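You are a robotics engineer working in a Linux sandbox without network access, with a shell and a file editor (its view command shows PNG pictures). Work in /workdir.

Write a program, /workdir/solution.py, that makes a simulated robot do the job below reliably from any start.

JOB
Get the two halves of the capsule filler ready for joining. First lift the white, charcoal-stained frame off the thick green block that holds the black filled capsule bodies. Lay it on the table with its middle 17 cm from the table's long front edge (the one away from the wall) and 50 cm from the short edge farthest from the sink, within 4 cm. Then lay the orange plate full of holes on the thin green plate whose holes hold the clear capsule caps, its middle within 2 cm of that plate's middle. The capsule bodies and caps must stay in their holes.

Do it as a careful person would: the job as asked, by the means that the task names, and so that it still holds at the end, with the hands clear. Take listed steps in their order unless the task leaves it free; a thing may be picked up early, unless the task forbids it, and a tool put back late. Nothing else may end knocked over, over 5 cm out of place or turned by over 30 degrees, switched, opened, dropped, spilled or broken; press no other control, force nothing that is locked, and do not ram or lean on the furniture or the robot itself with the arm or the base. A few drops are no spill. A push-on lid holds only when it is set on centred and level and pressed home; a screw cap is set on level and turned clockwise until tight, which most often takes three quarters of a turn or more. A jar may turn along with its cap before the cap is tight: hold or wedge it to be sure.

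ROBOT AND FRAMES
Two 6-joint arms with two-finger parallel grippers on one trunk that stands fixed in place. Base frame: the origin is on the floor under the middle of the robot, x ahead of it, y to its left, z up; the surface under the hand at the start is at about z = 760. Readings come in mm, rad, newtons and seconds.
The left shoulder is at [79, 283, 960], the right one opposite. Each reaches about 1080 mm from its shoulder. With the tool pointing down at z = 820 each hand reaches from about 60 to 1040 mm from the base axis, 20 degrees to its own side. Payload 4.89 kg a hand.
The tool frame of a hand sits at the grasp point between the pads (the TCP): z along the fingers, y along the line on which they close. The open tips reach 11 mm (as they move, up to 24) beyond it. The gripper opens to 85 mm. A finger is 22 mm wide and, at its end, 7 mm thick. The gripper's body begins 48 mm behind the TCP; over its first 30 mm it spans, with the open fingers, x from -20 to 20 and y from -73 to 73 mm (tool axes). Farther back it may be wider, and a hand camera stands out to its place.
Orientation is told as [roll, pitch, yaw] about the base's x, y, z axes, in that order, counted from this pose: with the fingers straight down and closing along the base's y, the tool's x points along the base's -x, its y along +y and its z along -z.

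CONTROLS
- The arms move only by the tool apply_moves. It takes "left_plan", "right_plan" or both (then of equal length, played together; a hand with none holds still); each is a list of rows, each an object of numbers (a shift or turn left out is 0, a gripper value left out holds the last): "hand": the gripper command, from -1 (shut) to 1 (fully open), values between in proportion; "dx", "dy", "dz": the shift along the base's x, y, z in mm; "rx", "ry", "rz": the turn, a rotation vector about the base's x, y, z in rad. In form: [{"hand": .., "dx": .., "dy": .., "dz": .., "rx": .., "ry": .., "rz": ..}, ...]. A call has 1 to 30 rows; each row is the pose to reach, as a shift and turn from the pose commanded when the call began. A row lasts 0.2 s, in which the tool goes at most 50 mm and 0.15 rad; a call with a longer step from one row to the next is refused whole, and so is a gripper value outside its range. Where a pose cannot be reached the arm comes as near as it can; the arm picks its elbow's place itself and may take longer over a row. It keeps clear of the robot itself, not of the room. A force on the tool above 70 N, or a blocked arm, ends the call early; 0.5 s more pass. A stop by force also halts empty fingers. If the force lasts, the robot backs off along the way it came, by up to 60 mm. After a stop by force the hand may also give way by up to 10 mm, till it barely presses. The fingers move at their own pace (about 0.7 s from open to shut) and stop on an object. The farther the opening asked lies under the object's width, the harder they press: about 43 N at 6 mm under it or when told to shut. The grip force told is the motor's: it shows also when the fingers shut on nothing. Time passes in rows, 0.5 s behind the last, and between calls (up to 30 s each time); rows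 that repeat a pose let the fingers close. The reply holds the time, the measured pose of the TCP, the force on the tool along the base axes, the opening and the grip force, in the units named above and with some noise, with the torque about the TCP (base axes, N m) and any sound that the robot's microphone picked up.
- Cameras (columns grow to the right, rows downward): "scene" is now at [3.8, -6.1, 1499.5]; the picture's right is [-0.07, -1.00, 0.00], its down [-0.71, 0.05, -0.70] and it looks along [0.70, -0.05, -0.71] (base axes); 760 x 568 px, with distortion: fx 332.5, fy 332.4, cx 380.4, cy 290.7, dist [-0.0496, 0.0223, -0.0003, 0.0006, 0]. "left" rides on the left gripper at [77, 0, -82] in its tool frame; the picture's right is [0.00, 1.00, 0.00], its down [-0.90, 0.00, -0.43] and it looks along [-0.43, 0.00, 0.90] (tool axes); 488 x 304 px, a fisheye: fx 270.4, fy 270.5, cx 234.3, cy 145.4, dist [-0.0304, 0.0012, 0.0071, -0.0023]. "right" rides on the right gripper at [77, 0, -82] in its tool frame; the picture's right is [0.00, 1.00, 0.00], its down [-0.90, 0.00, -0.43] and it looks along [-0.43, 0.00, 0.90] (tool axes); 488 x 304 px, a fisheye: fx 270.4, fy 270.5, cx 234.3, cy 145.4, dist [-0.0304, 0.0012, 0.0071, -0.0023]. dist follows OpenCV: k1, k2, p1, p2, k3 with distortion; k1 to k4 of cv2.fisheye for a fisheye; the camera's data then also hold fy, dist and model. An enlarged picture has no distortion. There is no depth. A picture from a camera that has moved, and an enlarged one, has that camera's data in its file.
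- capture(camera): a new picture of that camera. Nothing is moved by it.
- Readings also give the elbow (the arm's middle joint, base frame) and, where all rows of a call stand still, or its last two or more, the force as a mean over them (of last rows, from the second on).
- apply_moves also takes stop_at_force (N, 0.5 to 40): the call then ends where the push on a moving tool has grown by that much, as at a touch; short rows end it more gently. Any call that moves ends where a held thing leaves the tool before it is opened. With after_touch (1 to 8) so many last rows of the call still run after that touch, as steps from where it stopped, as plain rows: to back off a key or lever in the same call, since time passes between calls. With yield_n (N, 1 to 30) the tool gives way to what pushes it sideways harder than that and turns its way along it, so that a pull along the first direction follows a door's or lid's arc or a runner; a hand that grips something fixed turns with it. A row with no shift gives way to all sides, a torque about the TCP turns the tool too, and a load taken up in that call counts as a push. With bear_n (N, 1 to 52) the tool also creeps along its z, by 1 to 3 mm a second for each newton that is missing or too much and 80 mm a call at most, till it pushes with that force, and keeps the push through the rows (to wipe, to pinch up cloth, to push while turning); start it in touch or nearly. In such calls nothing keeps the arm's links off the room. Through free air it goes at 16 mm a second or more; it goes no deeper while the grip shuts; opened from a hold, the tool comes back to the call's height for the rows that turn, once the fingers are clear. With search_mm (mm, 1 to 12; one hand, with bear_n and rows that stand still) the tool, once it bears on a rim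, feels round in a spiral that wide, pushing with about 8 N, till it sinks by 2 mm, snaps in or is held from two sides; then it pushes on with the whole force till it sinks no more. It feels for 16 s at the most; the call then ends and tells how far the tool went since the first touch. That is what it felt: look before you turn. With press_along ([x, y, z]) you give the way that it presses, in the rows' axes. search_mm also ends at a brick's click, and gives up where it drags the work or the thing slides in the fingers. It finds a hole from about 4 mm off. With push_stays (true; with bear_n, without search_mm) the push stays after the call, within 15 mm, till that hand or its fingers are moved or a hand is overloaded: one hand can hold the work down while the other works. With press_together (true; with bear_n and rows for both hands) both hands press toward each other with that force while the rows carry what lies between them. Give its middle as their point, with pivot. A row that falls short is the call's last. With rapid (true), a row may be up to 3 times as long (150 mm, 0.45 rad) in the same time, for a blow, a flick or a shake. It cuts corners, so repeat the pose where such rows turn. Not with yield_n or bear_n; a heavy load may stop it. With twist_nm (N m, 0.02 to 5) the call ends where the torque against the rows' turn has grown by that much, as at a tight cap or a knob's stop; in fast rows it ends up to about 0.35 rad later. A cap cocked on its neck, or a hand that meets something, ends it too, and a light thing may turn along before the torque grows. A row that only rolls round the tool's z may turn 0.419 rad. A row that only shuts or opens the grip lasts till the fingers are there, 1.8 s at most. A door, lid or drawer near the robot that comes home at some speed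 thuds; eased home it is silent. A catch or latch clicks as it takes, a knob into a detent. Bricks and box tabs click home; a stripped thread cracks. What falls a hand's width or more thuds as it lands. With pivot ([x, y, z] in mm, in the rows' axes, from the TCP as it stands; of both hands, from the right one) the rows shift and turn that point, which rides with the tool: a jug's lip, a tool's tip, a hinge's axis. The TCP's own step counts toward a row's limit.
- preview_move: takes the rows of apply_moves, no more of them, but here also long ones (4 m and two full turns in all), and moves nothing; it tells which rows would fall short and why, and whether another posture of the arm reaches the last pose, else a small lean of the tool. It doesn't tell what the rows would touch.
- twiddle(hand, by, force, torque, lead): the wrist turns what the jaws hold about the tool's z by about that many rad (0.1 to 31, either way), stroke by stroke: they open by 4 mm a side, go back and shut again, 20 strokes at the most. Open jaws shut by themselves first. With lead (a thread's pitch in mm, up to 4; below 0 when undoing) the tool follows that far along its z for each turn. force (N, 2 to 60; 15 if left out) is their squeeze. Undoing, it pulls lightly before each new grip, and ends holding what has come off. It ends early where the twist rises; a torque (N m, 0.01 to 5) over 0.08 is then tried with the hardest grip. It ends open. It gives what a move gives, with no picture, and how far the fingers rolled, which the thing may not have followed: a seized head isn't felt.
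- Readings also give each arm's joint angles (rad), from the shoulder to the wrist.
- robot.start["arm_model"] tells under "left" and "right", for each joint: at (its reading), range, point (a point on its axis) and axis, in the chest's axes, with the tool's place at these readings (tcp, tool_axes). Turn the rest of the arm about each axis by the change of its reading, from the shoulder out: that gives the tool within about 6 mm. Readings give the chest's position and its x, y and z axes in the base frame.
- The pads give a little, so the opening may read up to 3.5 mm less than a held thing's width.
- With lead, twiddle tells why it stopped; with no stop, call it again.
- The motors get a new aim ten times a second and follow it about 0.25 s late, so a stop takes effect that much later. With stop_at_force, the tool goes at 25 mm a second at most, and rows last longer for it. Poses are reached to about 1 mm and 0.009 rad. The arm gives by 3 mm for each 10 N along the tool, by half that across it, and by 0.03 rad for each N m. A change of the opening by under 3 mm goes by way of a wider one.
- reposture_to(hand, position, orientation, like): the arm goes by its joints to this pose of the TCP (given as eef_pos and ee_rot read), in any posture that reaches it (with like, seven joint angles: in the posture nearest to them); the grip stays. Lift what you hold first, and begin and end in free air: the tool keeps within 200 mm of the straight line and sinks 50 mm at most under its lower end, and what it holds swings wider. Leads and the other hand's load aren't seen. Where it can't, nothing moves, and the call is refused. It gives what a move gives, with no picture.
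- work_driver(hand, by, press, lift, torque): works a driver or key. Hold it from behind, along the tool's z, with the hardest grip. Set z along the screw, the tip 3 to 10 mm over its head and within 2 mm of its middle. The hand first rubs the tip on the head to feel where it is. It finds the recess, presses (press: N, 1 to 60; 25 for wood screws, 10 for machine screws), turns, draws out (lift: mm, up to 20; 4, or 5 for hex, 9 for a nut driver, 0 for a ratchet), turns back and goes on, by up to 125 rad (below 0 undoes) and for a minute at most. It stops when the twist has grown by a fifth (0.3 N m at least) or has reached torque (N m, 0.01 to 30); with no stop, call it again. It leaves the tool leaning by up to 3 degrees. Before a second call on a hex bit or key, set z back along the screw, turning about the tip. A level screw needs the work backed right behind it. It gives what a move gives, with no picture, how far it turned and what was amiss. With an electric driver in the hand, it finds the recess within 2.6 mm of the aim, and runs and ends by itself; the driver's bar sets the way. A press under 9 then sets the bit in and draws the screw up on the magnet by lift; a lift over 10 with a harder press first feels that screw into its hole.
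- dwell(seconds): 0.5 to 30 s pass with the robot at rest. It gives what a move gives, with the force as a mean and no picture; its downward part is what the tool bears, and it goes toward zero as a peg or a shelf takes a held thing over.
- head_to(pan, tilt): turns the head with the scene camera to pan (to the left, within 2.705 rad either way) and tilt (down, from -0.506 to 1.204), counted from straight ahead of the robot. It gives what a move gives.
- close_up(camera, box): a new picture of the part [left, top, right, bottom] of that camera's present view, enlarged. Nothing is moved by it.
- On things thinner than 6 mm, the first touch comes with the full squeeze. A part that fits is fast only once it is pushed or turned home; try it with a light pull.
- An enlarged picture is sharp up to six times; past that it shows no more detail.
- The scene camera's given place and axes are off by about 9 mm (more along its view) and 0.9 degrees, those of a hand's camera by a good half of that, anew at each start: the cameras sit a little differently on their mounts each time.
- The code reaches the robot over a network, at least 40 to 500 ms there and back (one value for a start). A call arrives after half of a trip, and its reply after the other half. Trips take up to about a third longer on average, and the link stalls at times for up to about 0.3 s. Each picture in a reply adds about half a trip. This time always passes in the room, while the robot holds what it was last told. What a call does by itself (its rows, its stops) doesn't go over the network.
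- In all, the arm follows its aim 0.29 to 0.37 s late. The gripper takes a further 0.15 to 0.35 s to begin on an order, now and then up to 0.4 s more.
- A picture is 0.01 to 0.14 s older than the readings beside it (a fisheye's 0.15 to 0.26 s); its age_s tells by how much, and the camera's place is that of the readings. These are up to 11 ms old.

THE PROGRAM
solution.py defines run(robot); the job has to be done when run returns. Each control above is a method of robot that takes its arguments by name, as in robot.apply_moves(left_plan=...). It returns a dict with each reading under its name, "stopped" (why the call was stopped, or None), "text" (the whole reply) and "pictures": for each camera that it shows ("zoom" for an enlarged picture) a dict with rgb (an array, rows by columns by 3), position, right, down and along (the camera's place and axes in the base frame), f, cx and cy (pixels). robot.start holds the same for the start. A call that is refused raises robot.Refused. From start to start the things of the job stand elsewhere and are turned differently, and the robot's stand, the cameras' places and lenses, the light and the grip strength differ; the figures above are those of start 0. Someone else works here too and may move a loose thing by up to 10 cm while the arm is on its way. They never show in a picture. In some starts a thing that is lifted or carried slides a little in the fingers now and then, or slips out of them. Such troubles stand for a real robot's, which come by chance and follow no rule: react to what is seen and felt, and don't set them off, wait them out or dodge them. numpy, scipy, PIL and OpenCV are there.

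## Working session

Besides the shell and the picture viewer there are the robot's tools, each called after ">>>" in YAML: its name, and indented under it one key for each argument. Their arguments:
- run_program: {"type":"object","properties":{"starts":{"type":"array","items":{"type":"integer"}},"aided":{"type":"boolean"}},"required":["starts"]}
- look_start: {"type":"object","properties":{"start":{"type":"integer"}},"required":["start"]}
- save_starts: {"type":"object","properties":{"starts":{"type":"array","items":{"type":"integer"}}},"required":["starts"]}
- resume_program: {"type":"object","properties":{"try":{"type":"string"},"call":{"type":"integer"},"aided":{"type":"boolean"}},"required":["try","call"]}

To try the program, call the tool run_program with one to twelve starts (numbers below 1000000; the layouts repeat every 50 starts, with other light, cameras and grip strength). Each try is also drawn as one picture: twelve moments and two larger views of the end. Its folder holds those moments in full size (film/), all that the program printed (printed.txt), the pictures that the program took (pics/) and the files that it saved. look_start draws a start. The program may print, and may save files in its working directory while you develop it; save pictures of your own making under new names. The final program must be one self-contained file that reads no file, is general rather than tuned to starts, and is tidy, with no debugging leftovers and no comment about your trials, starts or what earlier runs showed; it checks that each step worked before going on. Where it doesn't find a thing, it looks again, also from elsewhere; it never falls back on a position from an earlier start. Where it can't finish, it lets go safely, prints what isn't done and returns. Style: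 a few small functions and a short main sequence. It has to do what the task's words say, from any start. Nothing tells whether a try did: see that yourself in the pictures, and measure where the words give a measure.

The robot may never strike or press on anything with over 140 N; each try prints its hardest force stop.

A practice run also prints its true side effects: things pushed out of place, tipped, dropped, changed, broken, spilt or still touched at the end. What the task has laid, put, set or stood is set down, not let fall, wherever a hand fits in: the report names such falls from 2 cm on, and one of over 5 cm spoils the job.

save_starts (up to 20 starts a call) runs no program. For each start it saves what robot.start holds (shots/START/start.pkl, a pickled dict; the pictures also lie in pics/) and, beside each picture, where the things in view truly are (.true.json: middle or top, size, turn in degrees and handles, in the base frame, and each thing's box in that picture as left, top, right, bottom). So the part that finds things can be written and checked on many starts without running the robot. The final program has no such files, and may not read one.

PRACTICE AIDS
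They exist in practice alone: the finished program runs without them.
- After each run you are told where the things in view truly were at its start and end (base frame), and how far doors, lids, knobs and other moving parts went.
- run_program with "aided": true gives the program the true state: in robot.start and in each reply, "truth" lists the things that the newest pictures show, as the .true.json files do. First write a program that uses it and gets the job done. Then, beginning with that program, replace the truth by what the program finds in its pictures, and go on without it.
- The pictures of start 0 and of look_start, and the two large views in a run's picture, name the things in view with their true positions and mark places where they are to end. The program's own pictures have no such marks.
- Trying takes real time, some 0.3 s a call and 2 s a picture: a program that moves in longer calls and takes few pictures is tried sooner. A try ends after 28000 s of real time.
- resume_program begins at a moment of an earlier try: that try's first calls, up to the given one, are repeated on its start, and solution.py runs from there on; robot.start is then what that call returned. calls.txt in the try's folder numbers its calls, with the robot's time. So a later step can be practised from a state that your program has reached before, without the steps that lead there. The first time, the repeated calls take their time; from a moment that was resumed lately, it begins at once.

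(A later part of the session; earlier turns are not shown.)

>>> run_program:
  starts: [32,82,132,180,181,183,184,185,186,187,188,189]

```text
start 32: the program ran to its end; ended at 171 s after 126 calls; force stops 0; side effects: none; picture: runs/023_start32/film.png
truly, at the start (base frame, mm): powder guard frame middle [910.0, 300.0, 802.0], turned -90.0 degrees; work table top [930.0, 0.0, 760.0], turned -90.0 degrees; middle plate middle [760.0, -38.0, 764.0], turned 1.0 degrees; capping plate face top [933.0, -291.0, 772.0], turned 95.0 degrees; sprung hole plate middle [910.0, 300.0, 793.0], slid to -0.0 (shut 0.0, open 14.0)
truly, at the end (base frame, mm): powder guard frame middle [650.0, 297.0, 770.0], turned -91.0 degrees; work table top [930.0, 0.0, 760.0], turned -90.0 degrees; middle plate middle [901.0, -292.0, 776.0], turned 5.0 degrees; capping plate face top [902.0, -291.0, 772.0], turned 95.0 degrees
truly, parts that move: sprung hole plate slides from 0 (shut) to 14 (open) mm: -0 at the start, -0 to -0 on the way, -0 at the end
Done: the frame lies in its place and the orange plate on the cap plate.

start 82: the program ran to its end; ended at 191 s after 126 calls; force stops 0; side effects: none; picture: runs/023_start82/film.png
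truly, at the start (base frame, mm): powder guard frame middle [910.0, 300.0, 802.0], turned -90.0 degrees; work table top [930.0, 0.0, 760.0], turned -90.0 degrees; middle plate middle [760.0, -38.0, 764.0], turned 1.0 degrees; capping plate face top [933.0, -291.0, 772.0], turned 95.0 degrees; sprung hole plate middle [910.0, 300.0, 793.0], slid to -0.0 (shut 0.0, open 14.0); body plate middle [910.0, 300.0, 784.0], turned -90.0 degrees
truly, at the end (base frame, mm): powder guard frame middle [650.0, 297.0, 770.0], turned -90.0 degrees; work table top [930.0, 0.0, 760.0], turned -90.0 degrees; middle plate middle [901.0, -290.0, 776.0], turned 5.0 degrees; capping plate face top [902.0, -291.0, 772.0], turned 95.0 degrees
truly, parts that move: sprung hole plate slides from 0 (shut) to 14 (open) mm: -0 at the start, -0 to -0 on the way, -0 at the end
Done: the frame lies in its place and the orange plate on the cap plate.

start 132: the program ran to its end; ended at 267 s after 160 calls; force stops 0; side effects: none; picture: runs/023_start132/film.png
truly, at the start (base frame, mm): powder guard frame middle [910.0, 300.0, 802.0], turned -90.0 degrees; work table top [930.0, 0.0, 760.0], turned -90.0 degrees; middle plate middle [760.0, -38.0, 764.0], turned 1.0 degrees; capping plate face top [933.0, -291.0, 772.0], turned 95.0 degrees; sprung hole plate middle [910.0, 300.0, 793.0], slid to -0.0 (shut 0.0, open 14.0); body plate middle [910.0, 300.0, 784.0], turned -90.0 degrees
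truly, at the end (base frame, mm): powder guard frame middle [652.0, 300.0, 770.0], turned -91.0 degrees; work table top [930.0, 0.0, 760.0], turned -90.0 degrees; middle plate middle [904.0, -291.0, 776.0], turned 6.0 degrees; capping plate face top [904.0, -291.0, 772.0], turned 95.0 degrees
truly, parts that move: sprung hole plate slides from 0 (shut) to 14 (open) mm: -0 at the start, -0 to -0 on the way, -0 at the end
lay_frame: the frame slipped out
lay_frame: the frame slipped out
Done: the frame lies in its place and the orange plate on the cap plate.

start 180: the program ran to its end; ended at 218 s after 130 calls; force stops 0; side effects: none; picture: runs/023_start180/film.png
truly, at the start (base frame, mm): powder guard frame middle [860.0, 250.0, 802.0], turned -90.0 degrees; work table top [880.0, -50.0, 760.0], turned -90.0 degrees; middle plate middle [631.0, -13.0, 764.0], turned 176.0 degrees; capping plate face top [779.0, -355.0, 772.0], turned -61.0 degrees; capping plate middle [779.0, -355.0, 766.0], turned -61.0 degrees; sprung hole plate middle [860.0, 250.0, 793.0], slid to -0.0 (shut 0.0, open 14.0); body plate middle [860.0, 250.0, 784.0], turned -90.0 degrees; kitchen scale tare button middle [800.0, -619.0, 779.0], slid to -0.0 (shut 0.0, open 2.0)
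truly, at the end (base frame, mm): powder guard frame middle [600.0, 246.0, 770.0], turned -90.0 degrees; work table top [880.0, -50.0, 760.0], turned -90.0 degrees; middle plate middle [780.0, -355.0, 776.0], turned -151.0 degrees; capping plate face top [779.0, -356.0, 772.0], turned -61.0 degrees
truly, parts that move: sprung hole plate slides from 0 (shut) to 14 (open) mm: -0 at the start, -0 to -0 on the way, -0 at the end; kitchen scale tare button slides from 0 (shut) to 2 (open) mm: -0 at the start, -0 to -0 on the way, -0 at the end
lay_frame: the frame slipped out
Done: the frame lies in its place and the orange plate on the cap plate.

start 181: the program ran to its end; ended at 190 s after 132 calls; force stops 0; side effects: none; picture: runs/023_start181/film.png
truly, at the start (base frame, mm): powder guard frame middle [810.0, 250.0, 802.0], turned -90.0 degrees; work table top [830.0, -50.0, 760.0], turned -90.0 degrees; middle plate middle [602.0, 28.0, 764.0], turned 65.0 degrees; capping plate face top [736.0, -354.0, 772.0], turned 179.0 degrees; sprung hole plate middle [810.0, 250.0, 793.0], slid to -0.0 (shut 0.0, open 14.0); body plate middle [810.0, 250.0, 784.0], turned -90.0 degrees; capping plate middle [736.0, -354.0, 766.0], turned 179.0 degrees; pin tamper middle [915.0, 495.0, 779.0], turned -114.0 degrees; dusting brush middle [800.0, 665.0, 765.0], turned -10.0 degrees
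truly, at the end (base frame, mm): powder guard frame middle [550.0, 248.0, 770.0], turned -90.0 degrees; work table top [830.0, -50.0, 760.0], turned -90.0 degrees; middle plate middle [735.0, -353.0, 776.0], turned 89.0 degrees; capping plate face top [736.0, -354.0, 772.0], turned 179.0 degrees; kitchen scale tare button middle [750.0, -619.0, 779.0], slid to -0.0 (shut 0.0, open 2.0); pill box's Monday lid middle [722.0, -754.0, 784.0], turned to -0.0 degrees (shut 0.0, open 125.0); pill box's Tuesday lid middle [748.0, -755.0, 784.0], turned to -0.0 degrees (shut 0.0, open 125.0)
truly, parts that move: sprung hole plate slides from 0 (shut) to 14 (open) mm: -0 at the start, -0 to -0 on the way, -0 at the end; kitchen scale tare button slides from 0 (shut) to 2 (open) mm: -0 at the start, -0 to -0 on the way, -0 at the end; pill box's Monday lid turns from 0 (shut) to 125 (open) degrees: -0 at the start, -0 to -0 on the way, -0 at the end; pill box's Tuesday lid turns from 0 (shut) to 125 (open) degrees: -0 at the start, -0 to -0 on the way, -0 at the end
lay_frame: the frame slipped out
Done: the frame lies in its place and the orange plate on the cap plate.

start 183: the program ran to its end; ended at 181 s after 124 calls; force stops 0; side effects: none; picture: runs/023_start183/film.png
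truly, at the start (base frame, mm): powder guard frame middle [810.0, 300.0, 802.0], turned -90.0 degrees; work table top [830.0, 0.0, 760.0], turned -90.0 degrees; middle plate middle [761.0, -71.0, 764.0], turned -69.0 degrees; capping plate face top [604.0, -295.0, 772.0], turned -113.0 degrees; sprung hole plate middle [810.0, 300.0, 793.0], slid to -0.0 (shut 0.0, open 14.0); capping plate middle [604.0, -295.0, 766.0], turned -113.0 degrees; body plate middle [810.0, 300.0, 784.0], turned -90.0 degrees; pin tamper middle [915.0, 545.0, 779.0], turned -114.0 degrees
truly, at the end (base frame, mm): powder guard frame middle [550.0, 303.0, 770.0], turned -90.0 degrees; work table top [830.0, 0.0, 760.0], turned -90.0 degrees; middle plate middle [603.0, -295.0, 776.0], turned -113.0 degrees; capping plate face top [603.0, -294.0, 772.0], turned -113.0 degrees; pill box's Monday lid middle [722.0, -704.0, 784.0], turned to -0.0 degrees (shut 0.0, open 125.0); kitchen scale tare button middle [750.0, -569.0, 779.0], slid to -0.0 (shut 0.0, open 2.0); pill box's Tuesday lid middle [748.0, -705.0, 784.0], turned to -0.0 degrees (shut 0.0, open 125.0); capping plate middle [603.0, -294.0, 766.0], turned -113.0 degrees; pill box's Wednesday lid middle [774.0, -707.0, 784.0], turned to -0.0 degrees (shut 0.0, open 125.0)
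truly, parts that move: sprung hole plate slides from 0 (shut) to 14 (open) mm: -0 at the start, -0 to -0 on the way, -0 at the end; pill box's Monday lid turns from 0 (shut) to 125 (open) degrees: -0 at the start, -0 to -0 on the way, -0 at the end; kitchen scale tare button slides from 0 (shut) to 2 (open) mm: -0 at the start, -0 to -0 on the way, -0 at the end; pill box's Tuesday lid turns from 0 (shut) to 125 (open) degrees: -0 at the start, -0 to -0 on the way, -0 at the end; pill box's Wednesday lid turns from 0 (shut) to 125 (open) degrees: -0 at the start, -0 to -0 on the way, -0 at the end
stack_plates: the orange plate is not where it was
Done: the frame lies in its place and the orange plate on the cap plate.

start 184: the program ran to its end; ended at 191 s after 112 calls; force stops 0; side effects: none; picture: runs/023_start184/film.png
truly, at the start (base frame, mm): powder guard frame middle [860.0, 300.0, 802.0], turned -90.0 degrees; work table top [880.0, 0.0, 760.0], turned -90.0 degrees; middle plate middle [615.0, 51.0, 764.0], turned 178.0 degrees; capping plate face top [657.0, -188.0, 772.0], turned -30.0 degrees; capping plate middle [657.0, -188.0, 766.0], turned -30.0 degrees; sprung hole plate middle [860.0, 300.0, 793.0], slid to -0.0 (shut 0.0, open 14.0); body plate middle [860.0, 300.0, 784.0], turned -90.0 degrees
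truly, at the end (base frame, mm): powder guard frame middle [600.0, 301.0, 770.0], turned -90.0 degrees; work table top [880.0, 0.0, 760.0], turned -90.0 degrees; middle plate middle [656.0, -189.0, 776.0], turned 150.0 degrees; capping plate face top [656.0, -189.0, 772.0], turned -30.0 degrees; pill box's Monday lid middle [772.0, -704.0, 784.0], turned to -0.0 degrees (shut 0.0, open 125.0)
truly, parts that move: sprung hole plate slides from 0 (shut) to 14 (open) mm: -0 at the start, -0 to -0 on the way, -0 at the end; pill box's Monday lid turns from 0 (shut) to 125 (open) degrees: -0 at the start, -0 to -0 on the way, -0 at the end
Done: the frame lies in its place and the orange plate on the cap plate.

start 185: the program ran to its end; ended at 147 s after 112 calls; force stops 0; side effects: none; picture: runs/023_start185/film.png
truly, at the start (base frame, mm): powder guard frame middle [810.0, 200.0, 802.0], turned -90.0 degrees; work table top [830.0, -100.0, 760.0], turned -90.0 degrees; middle plate middle [717.0, -44.0, 764.0], turned -54.0 degrees; capping plate face top [587.0, -274.0, 772.0], turned -148.0 degrees; sprung hole plate middle [810.0, 200.0, 793.0], slid to -0.0 (shut 0.0, open 14.0); capping plate middle [587.0, -274.0, 766.0], turned -148.0 degrees; body plate middle [810.0, 200.0, 784.0], turned -90.0 degrees; pin tamper middle [915.0, 445.0, 779.0], turned -114.0 degrees
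truly, at the end (base frame, mm): powder guard frame middle [549.0, 199.0, 770.0], turned -91.0 degrees; work table top [830.0, -100.0, 760.0], turned -90.0 degrees; middle plate middle [585.0, -274.0, 776.0], turned -58.0 degrees; capping plate face top [586.0, -274.0, 772.0], turned -148.0 degrees; kitchen scale tare button middle [750.0, -669.0, 779.0], slid to -0.0 (shut 0.0, open 2.0); pill box's Monday lid middle [722.0, -804.0, 784.0], turned to -0.0 degrees (shut 0.0, open 125.0); capping plate middle [586.0, -274.0, 766.0], turned -148.0 degrees
truly, parts that move: sprung hole plate slides from 0 (shut) to 14 (open) mm: -0 at the start, -0 to -0 on the way, -0 at the end; kitchen scale tare button slides from 0 (shut) to 2 (open) mm: -0 at the start, -0 to -0 on the way, -0 at the end; pill box's Monday lid turns from 0 (shut) to 125 (open) degrees: -0 at the start, -0 to -0 on the way, -0 at the end
Done: the frame lies in its place and the orange plate on the cap plate.

start 186: the program ran to its end; ended at 203 s after 112 calls; force stops 0; side effects: none; picture: runs/023_start186/film.png
truly, at the start (base frame, mm): powder guard frame middle [910.0, 300.0, 802.0], turned -90.0 degrees; work table top [930.0, 0.0, 760.0], turned -90.0 degrees; middle plate middle [814.0, 124.0, 764.0], turned -85.0 degrees; capping plate face top [736.0, -212.0, 772.0], turned -98.0 degrees; capping plate middle [736.0, -212.0, 766.0], turned -98.0 degrees; sprung hole plate middle [910.0, 300.0, 793.0], slid to -0.0 (shut 0.0, open 14.0); body plate middle [910.0, 300.0, 784.0], turned -90.0 degrees
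truly, at the end (base frame, mm): powder guard frame middle [651.0, 300.0, 770.0], turned -91.0 degrees; work table top [930.0, 0.0, 760.0], turned -90.0 degrees; middle plate middle [736.0, -212.0, 776.0], turned -98.0 degrees; capping plate face top [736.0, -212.0, 772.0], turned -98.0 degrees
truly, parts that move: sprung hole plate slides from 0 (shut) to 14 (open) mm: -0 at the start, -0 to -0 on the way, -0 at the end
Done: the frame lies in its place and the orange plate on the cap plate.

start 187: the program ran to its end; ended at 162 s after 109 calls; force stops 0; side effects: none; picture: runs/023_start187/film.png
truly, at the start (base frame, mm): powder guard frame middle [860.0, 250.0, 802.0], turned -90.0 degrees; work table top [880.0, -50.0, 760.0], turned -90.0 degrees; middle plate middle [728.0, -113.0, 764.0], turned -110.0 degrees; capping plate face top [665.0, -318.0, 772.0], turned 10.0 degrees; capping plate middle [665.0, -318.0, 766.0], turned 10.0 degrees; sprung hole plate middle [860.0, 250.0, 793.0], slid to -0.0 (shut 0.0, open 14.0); body plate middle [860.0, 250.0, 784.0], turned -90.0 degrees
truly, at the end (base frame, mm): powder guard frame middle [600.0, 250.0, 770.0], turned -91.0 degrees; work table top [880.0, -50.0, 760.0], turned -90.0 degrees; middle plate middle [664.0, -319.0, 776.0], turned -80.0 degrees; capping plate face top [665.0, -318.0, 772.0], turned 10.0 degrees
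truly, parts that move: sprung hole plate slides from 0 (shut) to 14 (open) mm: -0 at the start, -0 to -0 on the way, -0 at the end
Done: the frame lies in its place and the orange plate on the cap plate.

start 188: the program ran to its end; ended at 213 s after 127 calls; force stops 0; side effects: none; picture: runs/023_start188/film.png
truly, at the start (base frame, mm): powder guard frame middle [810.0, 250.0, 802.0], turned -90.0 degrees; work table top [830.0, -50.0, 760.0], turned -90.0 degrees; middle plate middle [689.0, 70.0, 764.0], turned 7.0 degrees; capping plate face top [850.0, -264.0, 772.0], turned 38.0 degrees; sprung hole plate middle [810.0, 250.0, 793.0], slid to -0.0 (shut 0.0, open 14.0); body plate middle [810.0, 250.0, 784.0], turned -90.0 degrees; pin tamper middle [915.0, 495.0, 779.0], turned -114.0 degrees; capping plate middle [850.0, -264.0, 766.0], turned 38.0 degrees
truly, at the end (base frame, mm): powder guard frame middle [549.0, 248.0, 770.0], turned -90.0 degrees; work table top [830.0, -50.0, 760.0], turned -90.0 degrees; middle plate middle [849.0, -265.0, 776.0], turned 39.0 degrees; capping plate face top [850.0, -264.0, 772.0], turned 39.0 degrees; kitchen scale tare button middle [750.0, -619.0, 779.0], slid to -0.0 (shut 0.0, open 2.0); pill box's Monday lid middle [722.0, -754.0, 784.0], turned to -0.0 degrees (shut 0.0, open 125.0); pill box's Tuesday lid middle [748.0, -755.0, 784.0], turned to -0.0 degrees (shut 0.0, open 125.0)
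truly, parts that move: sprung hole plate slides from 0 (shut) to 14 (open) mm: -0 at the start, -0 to -0 on the way, -0 at the end; kitchen scale tare button slides from 0 (shut) to 2 (open) mm: -0 at the start, -0 to -0 on the way, -0 at the end; pill box's Monday lid turns from 0 (shut) to 125 (open) degrees: -0 at the start, -0 to -0 on the way, -0 at the end; pill box's Tuesday lid turns from 0 (shut) to 125 (open) degrees: -0 at the start, -0 to -0 on the way, -0 at the end
stack_plates: the orange plate is not where it was
Done: the frame lies in its place and the orange plate on the cap plate.

start 189: the program ran to its end; ended at 155 s after 115 calls; force stops 0; side effects: none; picture: runs/023_start189/film.png
truly, at the start (base frame, mm): powder guard frame middle [860.0, 300.0, 802.0], turned -90.0 degrees; work table top [880.0, 0.0, 760.0], turned -90.0 degrees; middle plate middle [857.0, -113.0, 764.0], turned -27.0 degrees; capping plate face top [588.0, -208.0, 772.0], turned -60.0 degrees; capping plate middle [588.0, -208.0, 766.0], turned -60.0 degrees; sprung hole plate middle [860.0, 300.0, 793.0], slid to -0.0 (shut 0.0, open 14.0); body plate middle [860.0, 300.0, 784.0], turned -90.0 degrees
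truly, at the end (base frame, mm): powder guard frame middle [599.0, 298.0, 770.0], turned -92.0 degrees; work table top [880.0, 0.0, 760.0], turned -90.0 degrees; middle plate middle [588.0, -209.0, 776.0], turned -60.0 degrees; capping plate face top [588.0, -208.0, 772.0], turned -60.0 degrees; pill box's Monday lid middle [772.0, -704.0, 784.0], turned to -0.0 degrees (shut 0.0, open 125.0)
truly, parts that move: sprung hole plate slides from 0 (shut) to 14 (open) mm: -0 at the start, -0 to -0 on the way, -0 at the end; pill box's Monday lid turns from 0 (shut) to 125 (open) degrees: -0 at the start, -0 to -0 on the way, -0 at the end; kitchen scale tare button slides from 0 (shut) to 2 (open) mm: -0 at the start, -0 to -0 on the way, -0 at the end
Done: the frame lies in its place and the orange plate on the cap plate.
```

View /workdir/runs/023_start32/film.png

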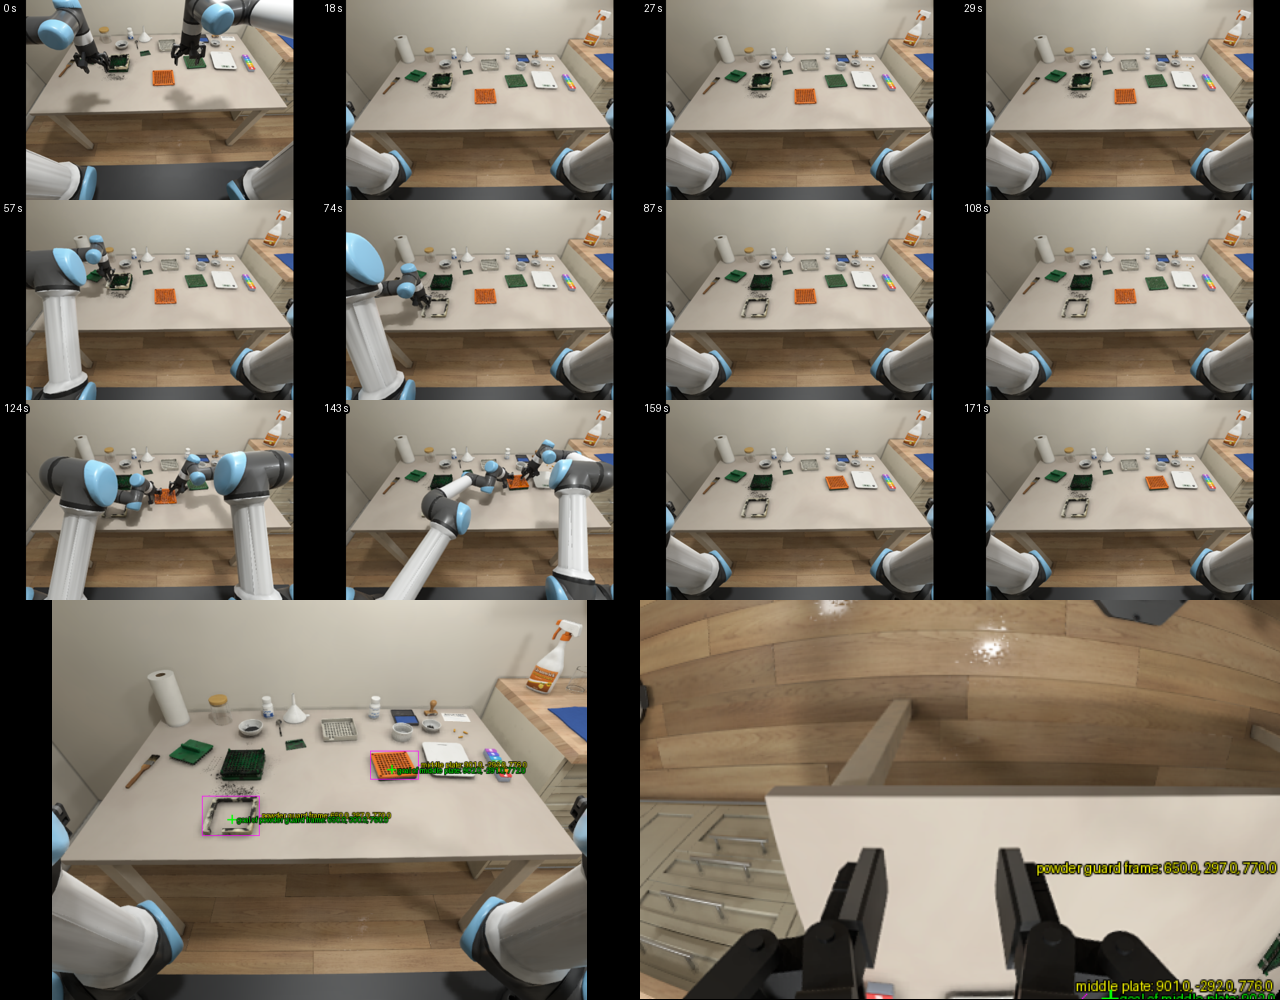

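>>> run_program:
  starts: [200,206,208,210,212,213,215,217,220,222,226,229]

```text
start 200: the program ran to its end; ended at 235 s after 145 calls; force stops 0; side effects: none; picture: runs/024_start200/film.png
truly, at the start (base frame, mm): powder guard frame middle [910.0, 250.0, 802.0], turned -90.0 degrees; work table top [930.0, -50.0, 760.0], turned -90.0 degrees; middle plate middle [893.0, 15.0, 764.0], turned -132.0 degrees; capping plate face top [693.0, -268.0, 772.0], turned -68.0 degrees; capping plate middle [693.0, -268.0, 766.0], turned -68.0 degrees; sprung hole plate middle [910.0, 250.0, 793.0], slid to -0.0 (shut 0.0, open 14.0); body plate middle [910.0, 250.0, 784.0], turned -90.0 degrees
truly, at the end (base frame, mm): powder guard frame middle [650.0, 252.0, 770.0], turned -91.0 degrees; work table top [930.0, -50.0, 760.0], turned -90.0 degrees; middle plate middle [694.0, -268.0, 776.0], turned -158.0 degrees; capping plate face top [694.0, -268.0, 772.0], turned -68.0 degrees
truly, parts that move: sprung hole plate slides from 0 (shut) to 14 (open) mm: -0 at the start, -0 to -0 on the way, -0 at the end
lay_frame: the frame slipped out
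lay_frame: the frame slipped out
Done: the frame lies in its place and the orange plate on the cap plate.

start 206: the program ran to its end; ended at 218 s after 143 calls; force stops 0; side effects: none; picture: runs/024_start206/film.png
truly, at the start (base frame, mm): powder guard frame middle [860.0, 200.0, 802.0], turned -90.0 degrees; work table top [880.0, -100.0, 760.0], turned -90.0 degrees; middle plate middle [866.0, -4.0, 764.0], turned -7.0 degrees; capping plate face top [810.0, -383.0, 772.0], turned 113.0 degrees; sprung hole plate middle [860.0, 200.0, 793.0], slid to -0.0 (shut 0.0, open 14.0); body plate middle [860.0, 200.0, 784.0], turned -90.0 degrees; capping plate middle [810.0, -383.0, 766.0], turned 113.0 degrees; pin tamper middle [965.0, 445.0, 779.0], turned -114.0 degrees; dusting brush middle [850.0, 615.0, 765.0], turned -10.0 degrees
truly, at the end (base frame, mm): powder guard frame middle [599.0, 201.0, 770.0], turned -90.0 degrees; work table top [880.0, -100.0, 760.0], turned -90.0 degrees; middle plate middle [808.0, -383.0, 776.0], turned 23.0 degrees; capping plate face top [808.0, -384.0, 772.0], turned 113.0 degrees
truly, parts that move: sprung hole plate slides from 0 (shut) to 14 (open) mm: -0 at the start, -0 to -0 on the way, -0 at the end
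stack_plates: the orange plate is not where it was
Done: the frame lies in its place and the orange plate on the cap plate.

start 208: the program ran to its end; ended at 153 s after 110 calls; force stops 0; side effects: none; picture: runs/024_start208/film.png
truly, at the start (base frame, mm): powder guard frame middle [910.0, 250.0, 802.0], turned -90.0 degrees; work table top [930.0, -50.0, 760.0], turned -90.0 degrees; middle plate middle [955.0, -105.0, 764.0], turned -165.0 degrees; capping plate face top [677.0, -102.0, 772.0], turned 67.0 degrees; capping plate middle [677.0, -102.0, 766.0], turned 67.0 degrees
truly, at the end (base frame, mm): powder guard frame middle [648.0, 250.0, 770.0], turned -89.0 degrees; work table top [930.0, -50.0, 760.0], turned -90.0 degrees; middle plate middle [676.0, -102.0, 776.0], turned 157.0 degrees; capping plate face top [677.0, -102.0, 772.0], turned 67.0 degrees
truly, parts that move: sprung hole plate slides from 0 (shut) to 14 (open) mm: -0 at the start, -0 to -0 on the way, -0 at the end
Done: the frame lies in its place and the orange plate on the cap plate.

start 210: the program ran to its end; ended at 231 s after 147 calls; force stops 0; side effects: none; picture: runs/024_start210/film.png
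truly, at the start (base frame, mm): powder guard frame middle [860.0, 200.0, 802.0], turned -90.0 degrees; work table top [880.0, -100.0, 760.0], turned -90.0 degrees; middle plate middle [646.0, -50.0, 764.0], turned -105.0 degrees; capping plate face top [703.0, -401.0, 772.0], turned -34.0 degrees; sprung hole plate middle [860.0, 200.0, 793.0], slid to -0.0 (shut 0.0, open 14.0); capping plate middle [703.0, -401.0, 766.0], turned -34.0 degrees; body plate middle [860.0, 200.0, 784.0], turned -90.0 degrees
truly, at the end (base frame, mm): powder guard frame middle [598.0, 202.0, 770.0], turned -90.0 degrees; work table top [880.0, -100.0, 760.0], turned -90.0 degrees; middle plate middle [702.0, -400.0, 776.0], turned -124.0 degrees; capping plate face top [702.0, -401.0, 772.0], turned -34.0 degrees; capping plate middle [702.0, -401.0, 766.0], turned -34.0 degrees
truly, parts that move: sprung hole plate slides from 0 (shut) to 14 (open) mm: -0 at the start, -0 to -0 on the way, -0 at the end
lay_frame: the frame slipped out
lay_frame: the frame slipped out
Done: the frame lies in its place and the orange plate on the cap plate.

start 212: the program ran to its end; ended at 169 s after 110 calls; force stops 0; side effects: none; picture: runs/024_start212/film.png
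truly, at the start (base frame, mm): powder guard frame middle [860.0, 300.0, 802.0], turned -90.0 degrees; work table top [880.0, 0.0, 760.0], turned -90.0 degrees; middle plate middle [673.0, 32.0, 764.0], turned -92.0 degrees; capping plate face top [889.0, -124.0, 772.0], turned 147.0 degrees; sprung hole plate middle [860.0, 300.0, 793.0], slid to -0.0 (shut 0.0, open 14.0); body plate middle [860.0, 300.0, 784.0], turned -90.0 degrees; pin tamper middle [965.0, 545.0, 779.0], turned -114.0 degrees
truly, at the end (base frame, mm): powder guard frame middle [602.0, 297.0, 770.0], turned -90.0 degrees; work table top [880.0, 0.0, 760.0], turned -90.0 degrees; middle plate middle [889.0, -124.0, 776.0], turned -124.0 degrees; capping plate face top [889.0, -124.0, 772.0], turned 146.0 degrees; pill box's Monday lid middle [772.0, -704.0, 784.0], turned to -0.0 degrees (shut 0.0, open 125.0)
truly, parts that move: sprung hole plate slides from 0 (shut) to 14 (open) mm: -0 at the start, -0 to -0 on the way, -0 at the end; pill box's Monday lid turns from 0 (shut) to 125 (open) degrees: -0 at the start, -0 to -0 on the way, -0 at the end
Done: the frame lies in its place and the orange plate on the cap plate.

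start 213: the program ran to its end; ended at 176 s after 113 calls; force stops 0; side effects: none; picture: runs/024_start213/film.png
truly, at the start (base frame, mm): powder guard frame middle [910.0, 250.0, 802.0], turned -90.0 degrees; work table top [930.0, -50.0, 760.0], turned -90.0 degrees; middle plate middle [880.0, -86.0, 764.0], turned -136.0 degrees; capping plate face top [682.0, -350.0, 772.0], turned 86.0 degrees; capping plate middle [682.0, -350.0, 766.0], turned 86.0 degrees
truly, at the end (base frame, mm): powder guard frame middle [649.0, 249.0, 770.0], turned -90.0 degrees; work table top [930.0, -50.0, 760.0], turned -90.0 degrees; middle plate middle [682.0, -350.0, 776.0], turned 176.0 degrees; capping plate face top [682.0, -350.0, 772.0], turned 86.0 degrees; capping plate middle [682.0, -350.0, 766.0], turned 86.0 degrees
truly, parts that move: sprung hole plate slides from 0 (shut) to 14 (open) mm: -0 at the start, -0 to -0 on the way, -0 at the end
Done: the frame lies in its place and the orange plate on the cap plate.

start 215: the program ran to its end; ended at 224 s after 162 calls; force stops 0; side effects: none; picture: runs/024_start215/film.png
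truly, at the start (base frame, mm): powder guard frame middle [910.0, 250.0, 802.0], turned -90.0 degrees; work table top [930.0, -50.0, 760.0], turned -90.0 degrees; middle plate middle [725.0, 51.0, 764.0], turned 75.0 degrees; capping plate face top [928.0, -298.0, 772.0], turned -32.0 degrees; capping plate middle [928.0, -298.0, 766.0], turned -32.0 degrees; sprung hole plate middle [910.0, 250.0, 793.0], slid to -0.0 (shut 0.0, open 14.0); body plate middle [910.0, 250.0, 784.0], turned -90.0 degrees
truly, at the end (base frame, mm): powder guard frame middle [646.0, 248.0, 770.0], turned -89.0 degrees; work table top [930.0, -50.0, 760.0], turned -90.0 degrees; middle plate middle [924.0, -295.0, 776.0], turned 58.0 degrees; capping plate face top [923.0, -295.0, 772.0], turned -32.0 degrees
truly, parts that move: sprung hole plate slides from 0 (shut) to 14 (open) mm: -0 at the start, -0 to -0 on the way, -0 at the end; kitchen scale tare button slides from 0 (shut) to 2 (open) mm: -0 at the start, -0 to -0 on the way, -0 at the end
stack_plates: the orange plate is not where it was
Done: the frame lies in its place and the orange plate on the cap plate.

start 217: the program ran to its end; ended at 169 s after 111 calls; force stops 0; side effects: none; picture: runs/024_start217/film.png
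truly, at the start (base frame, mm): powder guard frame middle [860.0, 300.0, 802.0], turned -90.0 degrees; work table top [880.0, 0.0, 760.0], turned -90.0 degrees; middle plate middle [838.0, 67.0, 764.0], turned 43.0 degrees; capping plate face top [686.0, -168.0, 772.0], turned 69.0 degrees; capping plate middle [686.0, -168.0, 766.0], turned 69.0 degrees; sprung hole plate middle [860.0, 300.0, 793.0], slid to -0.0 (shut 0.0, open 14.0); body plate middle [860.0, 300.0, 784.0], turned -90.0 degrees
truly, at the end (base frame, mm): powder guard frame middle [600.0, 298.0, 770.0], turned -90.0 degrees; work table top [880.0, 0.0, 760.0], turned -90.0 degrees; middle plate middle [686.0, -169.0, 776.0], turned 70.0 degrees; capping plate face top [686.0, -168.0, 772.0], turned 69.0 degrees; pill box's Monday lid middle [772.0, -704.0, 784.0], turned to -0.0 degrees (shut 0.0, open 125.0)
truly, parts that move: sprung hole plate slides from 0 (shut) to 14 (open) mm: -0 at the start, -0 to -0 on the way, -0 at the end; pill box's Monday lid turns from 0 (shut) to 125 (open) degrees: -0 at the start, -0 to -0 on the way, -0 at the end
Done: the frame lies in its place and the orange plate on the cap plate.

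start 220: the program ran to its end; ended at 279 s after 157 calls; force stops 0; side effects: none; picture: runs/024_start220/film.png
truly, at the start (base frame, mm): powder guard frame middle [860.0, 200.0, 802.0], turned -90.0 degrees; work table top [880.0, -100.0, 760.0], turned -90.0 degrees; middle plate middle [584.0, -71.0, 764.0], turned -137.0 degrees; capping plate face top [903.0, -366.0, 772.0], turned 117.0 degrees; capping plate middle [903.0, -366.0, 766.0], turned 117.0 degrees; sprung hole plate middle [860.0, 200.0, 793.0], slid to -0.0 (shut 0.0, open 14.0); body plate middle [860.0, 200.0, 784.0], turned -90.0 degrees
truly, at the end (base frame, mm): powder guard frame middle [600.0, 200.0, 770.0], turned -90.0 degrees; work table top [880.0, -100.0, 760.0], turned -90.0 degrees; middle plate middle [899.0, -358.0, 776.0], turned -152.0 degrees; capping plate face top [898.0, -358.0, 772.0], turned 118.0 degrees
truly, parts that move: sprung hole plate slides from 0 (shut) to 14 (open) mm: -0 at the start, -0 to -0 on the way, -0 at the end; kitchen scale tare button slides from 0 (shut) to 2 (open) mm: -0 at the start, -0 to -0 on the way, -0 at the end
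Done: the frame lies in its place and the orange plate on the cap plate.

start 222: the program ran to its end; ended at 150 s after 115 calls; force stops 0; side effects: none; picture: runs/024_start222/film.png
truly, at the start (base frame, mm): powder guard frame middle [910.0, 250.0, 802.0], turned -90.0 degrees; work table top [930.0, -50.0, 760.0], turned -90.0 degrees; middle plate middle [807.0, 42.0, 764.0], turned 163.0 degrees; capping plate face top [673.0, -198.0, 772.0], turned -133.0 degrees; capping plate middle [673.0, -198.0, 766.0], turned -133.0 degrees; sprung hole plate middle [910.0, 250.0, 793.0], slid to -0.0 (shut 0.0, open 14.0); body plate middle [910.0, 250.0, 784.0], turned -90.0 degrees
truly, at the end (base frame, mm): powder guard frame middle [651.0, 248.0, 770.0], turned -91.0 degrees; work table top [930.0, -50.0, 760.0], turned -90.0 degrees; middle plate middle [673.0, -199.0, 776.0], turned 138.0 degrees; capping plate face top [673.0, -198.0, 772.0], turned -133.0 degrees
truly, parts that move: sprung hole plate slides from 0 (shut) to 14 (open) mm: -0 at the start, -0 to -0 on the way, -0 at the end
Done: the frame lies in its place and the orange plate on the cap plate.

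start 226: the program ran to its end; ended at 149 s after 111 calls; force stops 0; side effects: none; picture: runs/024_start226/film.png
truly, at the start (base frame, mm): powder guard frame middle [810.0, 250.0, 802.0], turned -90.0 degrees; work table top [830.0, -50.0, 760.0], turned -90.0 degrees; middle plate middle [636.0, 12.0, 764.0], turned -58.0 degrees; capping plate face top [810.0, -248.0, 772.0], turned 66.0 degrees; capping plate middle [810.0, -248.0, 766.0], turned 66.0 degrees; sprung hole plate middle [810.0, 250.0, 793.0], slid to -0.0 (shut 0.0, open 14.0); body plate middle [810.0, 250.0, 784.0], turned -90.0 degrees; pin tamper middle [915.0, 495.0, 779.0], turned -114.0 degrees; powder spreader middle [965.0, 55.0, 764.0], turned -76.0 degrees
truly, at the end (base frame, mm): powder guard frame middle [549.0, 250.0, 770.0], turned -89.0 degrees; work table top [830.0, -50.0, 760.0], turned -90.0 degrees; middle plate middle [809.0, -248.0, 776.0], turned -23.0 degrees; capping plate face top [809.0, -248.0, 772.0], turned 67.0 degrees; kitchen scale tare button middle [750.0, -619.0, 779.0], slid to -0.0 (shut 0.0, open 2.0); pill box's Monday lid middle [722.0, -754.0, 784.0], turned to -0.0 degrees (shut 0.0, open 125.0); pill box's Tuesday lid middle [748.0, -755.0, 784.0], turned to -0.0 degrees (shut 0.0, open 125.0)
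truly, parts that move: sprung hole plate slides from 0 (shut) to 14 (open) mm: -0 at the start, -0 to -0 on the way, -0 at the end; kitchen scale tare button slides from 0 (shut) to 2 (open) mm: -0 at the start, -0 to -0 on the way, -0 at the end; pill box's Monday lid turns from 0 (shut) to 125 (open) degrees: -0 at the start, -0 to -0 on the way, -0 at the end; pill box's Tuesday lid turns from 0 (shut) to 125 (open) degrees: -0 at the start, -0 to -0 on the way, -0 at the end
Done: the frame lies in its place and the orange plate on the cap plate.

start 229: the program ran to its end; ended at 161 s after 111 calls; force stops 0; side effects: none; picture: runs/024_start229/film.png
truly, at the start (base frame, mm): powder guard frame middle [810.0, 250.0, 802.0], turned -90.0 degrees; work table top [830.0, -50.0, 760.0], turned -90.0 degrees; middle plate middle [706.0, 47.0, 764.0], turned 128.0 degrees; capping plate face top [852.0, -218.0, 772.0], turned -22.0 degrees; sprung hole plate middle [810.0, 250.0, 793.0], slid to -0.0 (shut 0.0, open 14.0); body plate middle [810.0, 250.0, 784.0], turned -90.0 degrees; capping plate middle [852.0, -218.0, 766.0], turned -22.0 degrees; pin tamper middle [915.0, 495.0, 779.0], turned -114.0 degrees
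truly, at the end (base frame, mm): powder guard frame middle [551.0, 249.0, 770.0], turned -89.0 degrees; work table top [830.0, -50.0, 760.0], turned -90.0 degrees; middle plate middle [852.0, -218.0, 776.0], turned 159.0 degrees; capping plate face top [852.0, -218.0, 772.0], turned -22.0 degrees; kitchen scale tare button middle [750.0, -619.0, 779.0], slid to -0.0 (shut 0.0, open 2.0); pill box's Monday lid middle [722.0, -754.0, 784.0], turned to -0.0 degrees (shut 0.0, open 125.0); pill box's Tuesday lid middle [748.0, -755.0, 784.0], turned to -0.0 degrees (shut 0.0, open 125.0)
truly, parts that move: sprung hole plate slides from 0 (shut) to 14 (open) mm: -0 at the start, -0 to -0 on the way, -0 at the end; kitchen scale tare button slides from 0 (shut) to 2 (open) mm: -0 at the start, -0 to -0 on the way, -0 at the end; pill box's Monday lid turns from 0 (shut) to 125 (open) degrees: -0 at the start, -0 to -0 on the way, -0 at the end; pill box's Tuesday lid turns from 0 (shut) to 125 (open) degrees: -0 at the start, -0 to -0 on the way, -0 at the end
Done: the frame lies in its place and the orange plate on the cap plate.
```

```bash
cd /workdir; cmp dev/main.py solution.py && echo same; grep -n -i "open(\|truth\|pickle\|import os\|debug\|TODO\|start [0-9]" solution.py; awk 'length>100' solution.py; wc -l solution.py
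```

```text
same
970 solution.py
```

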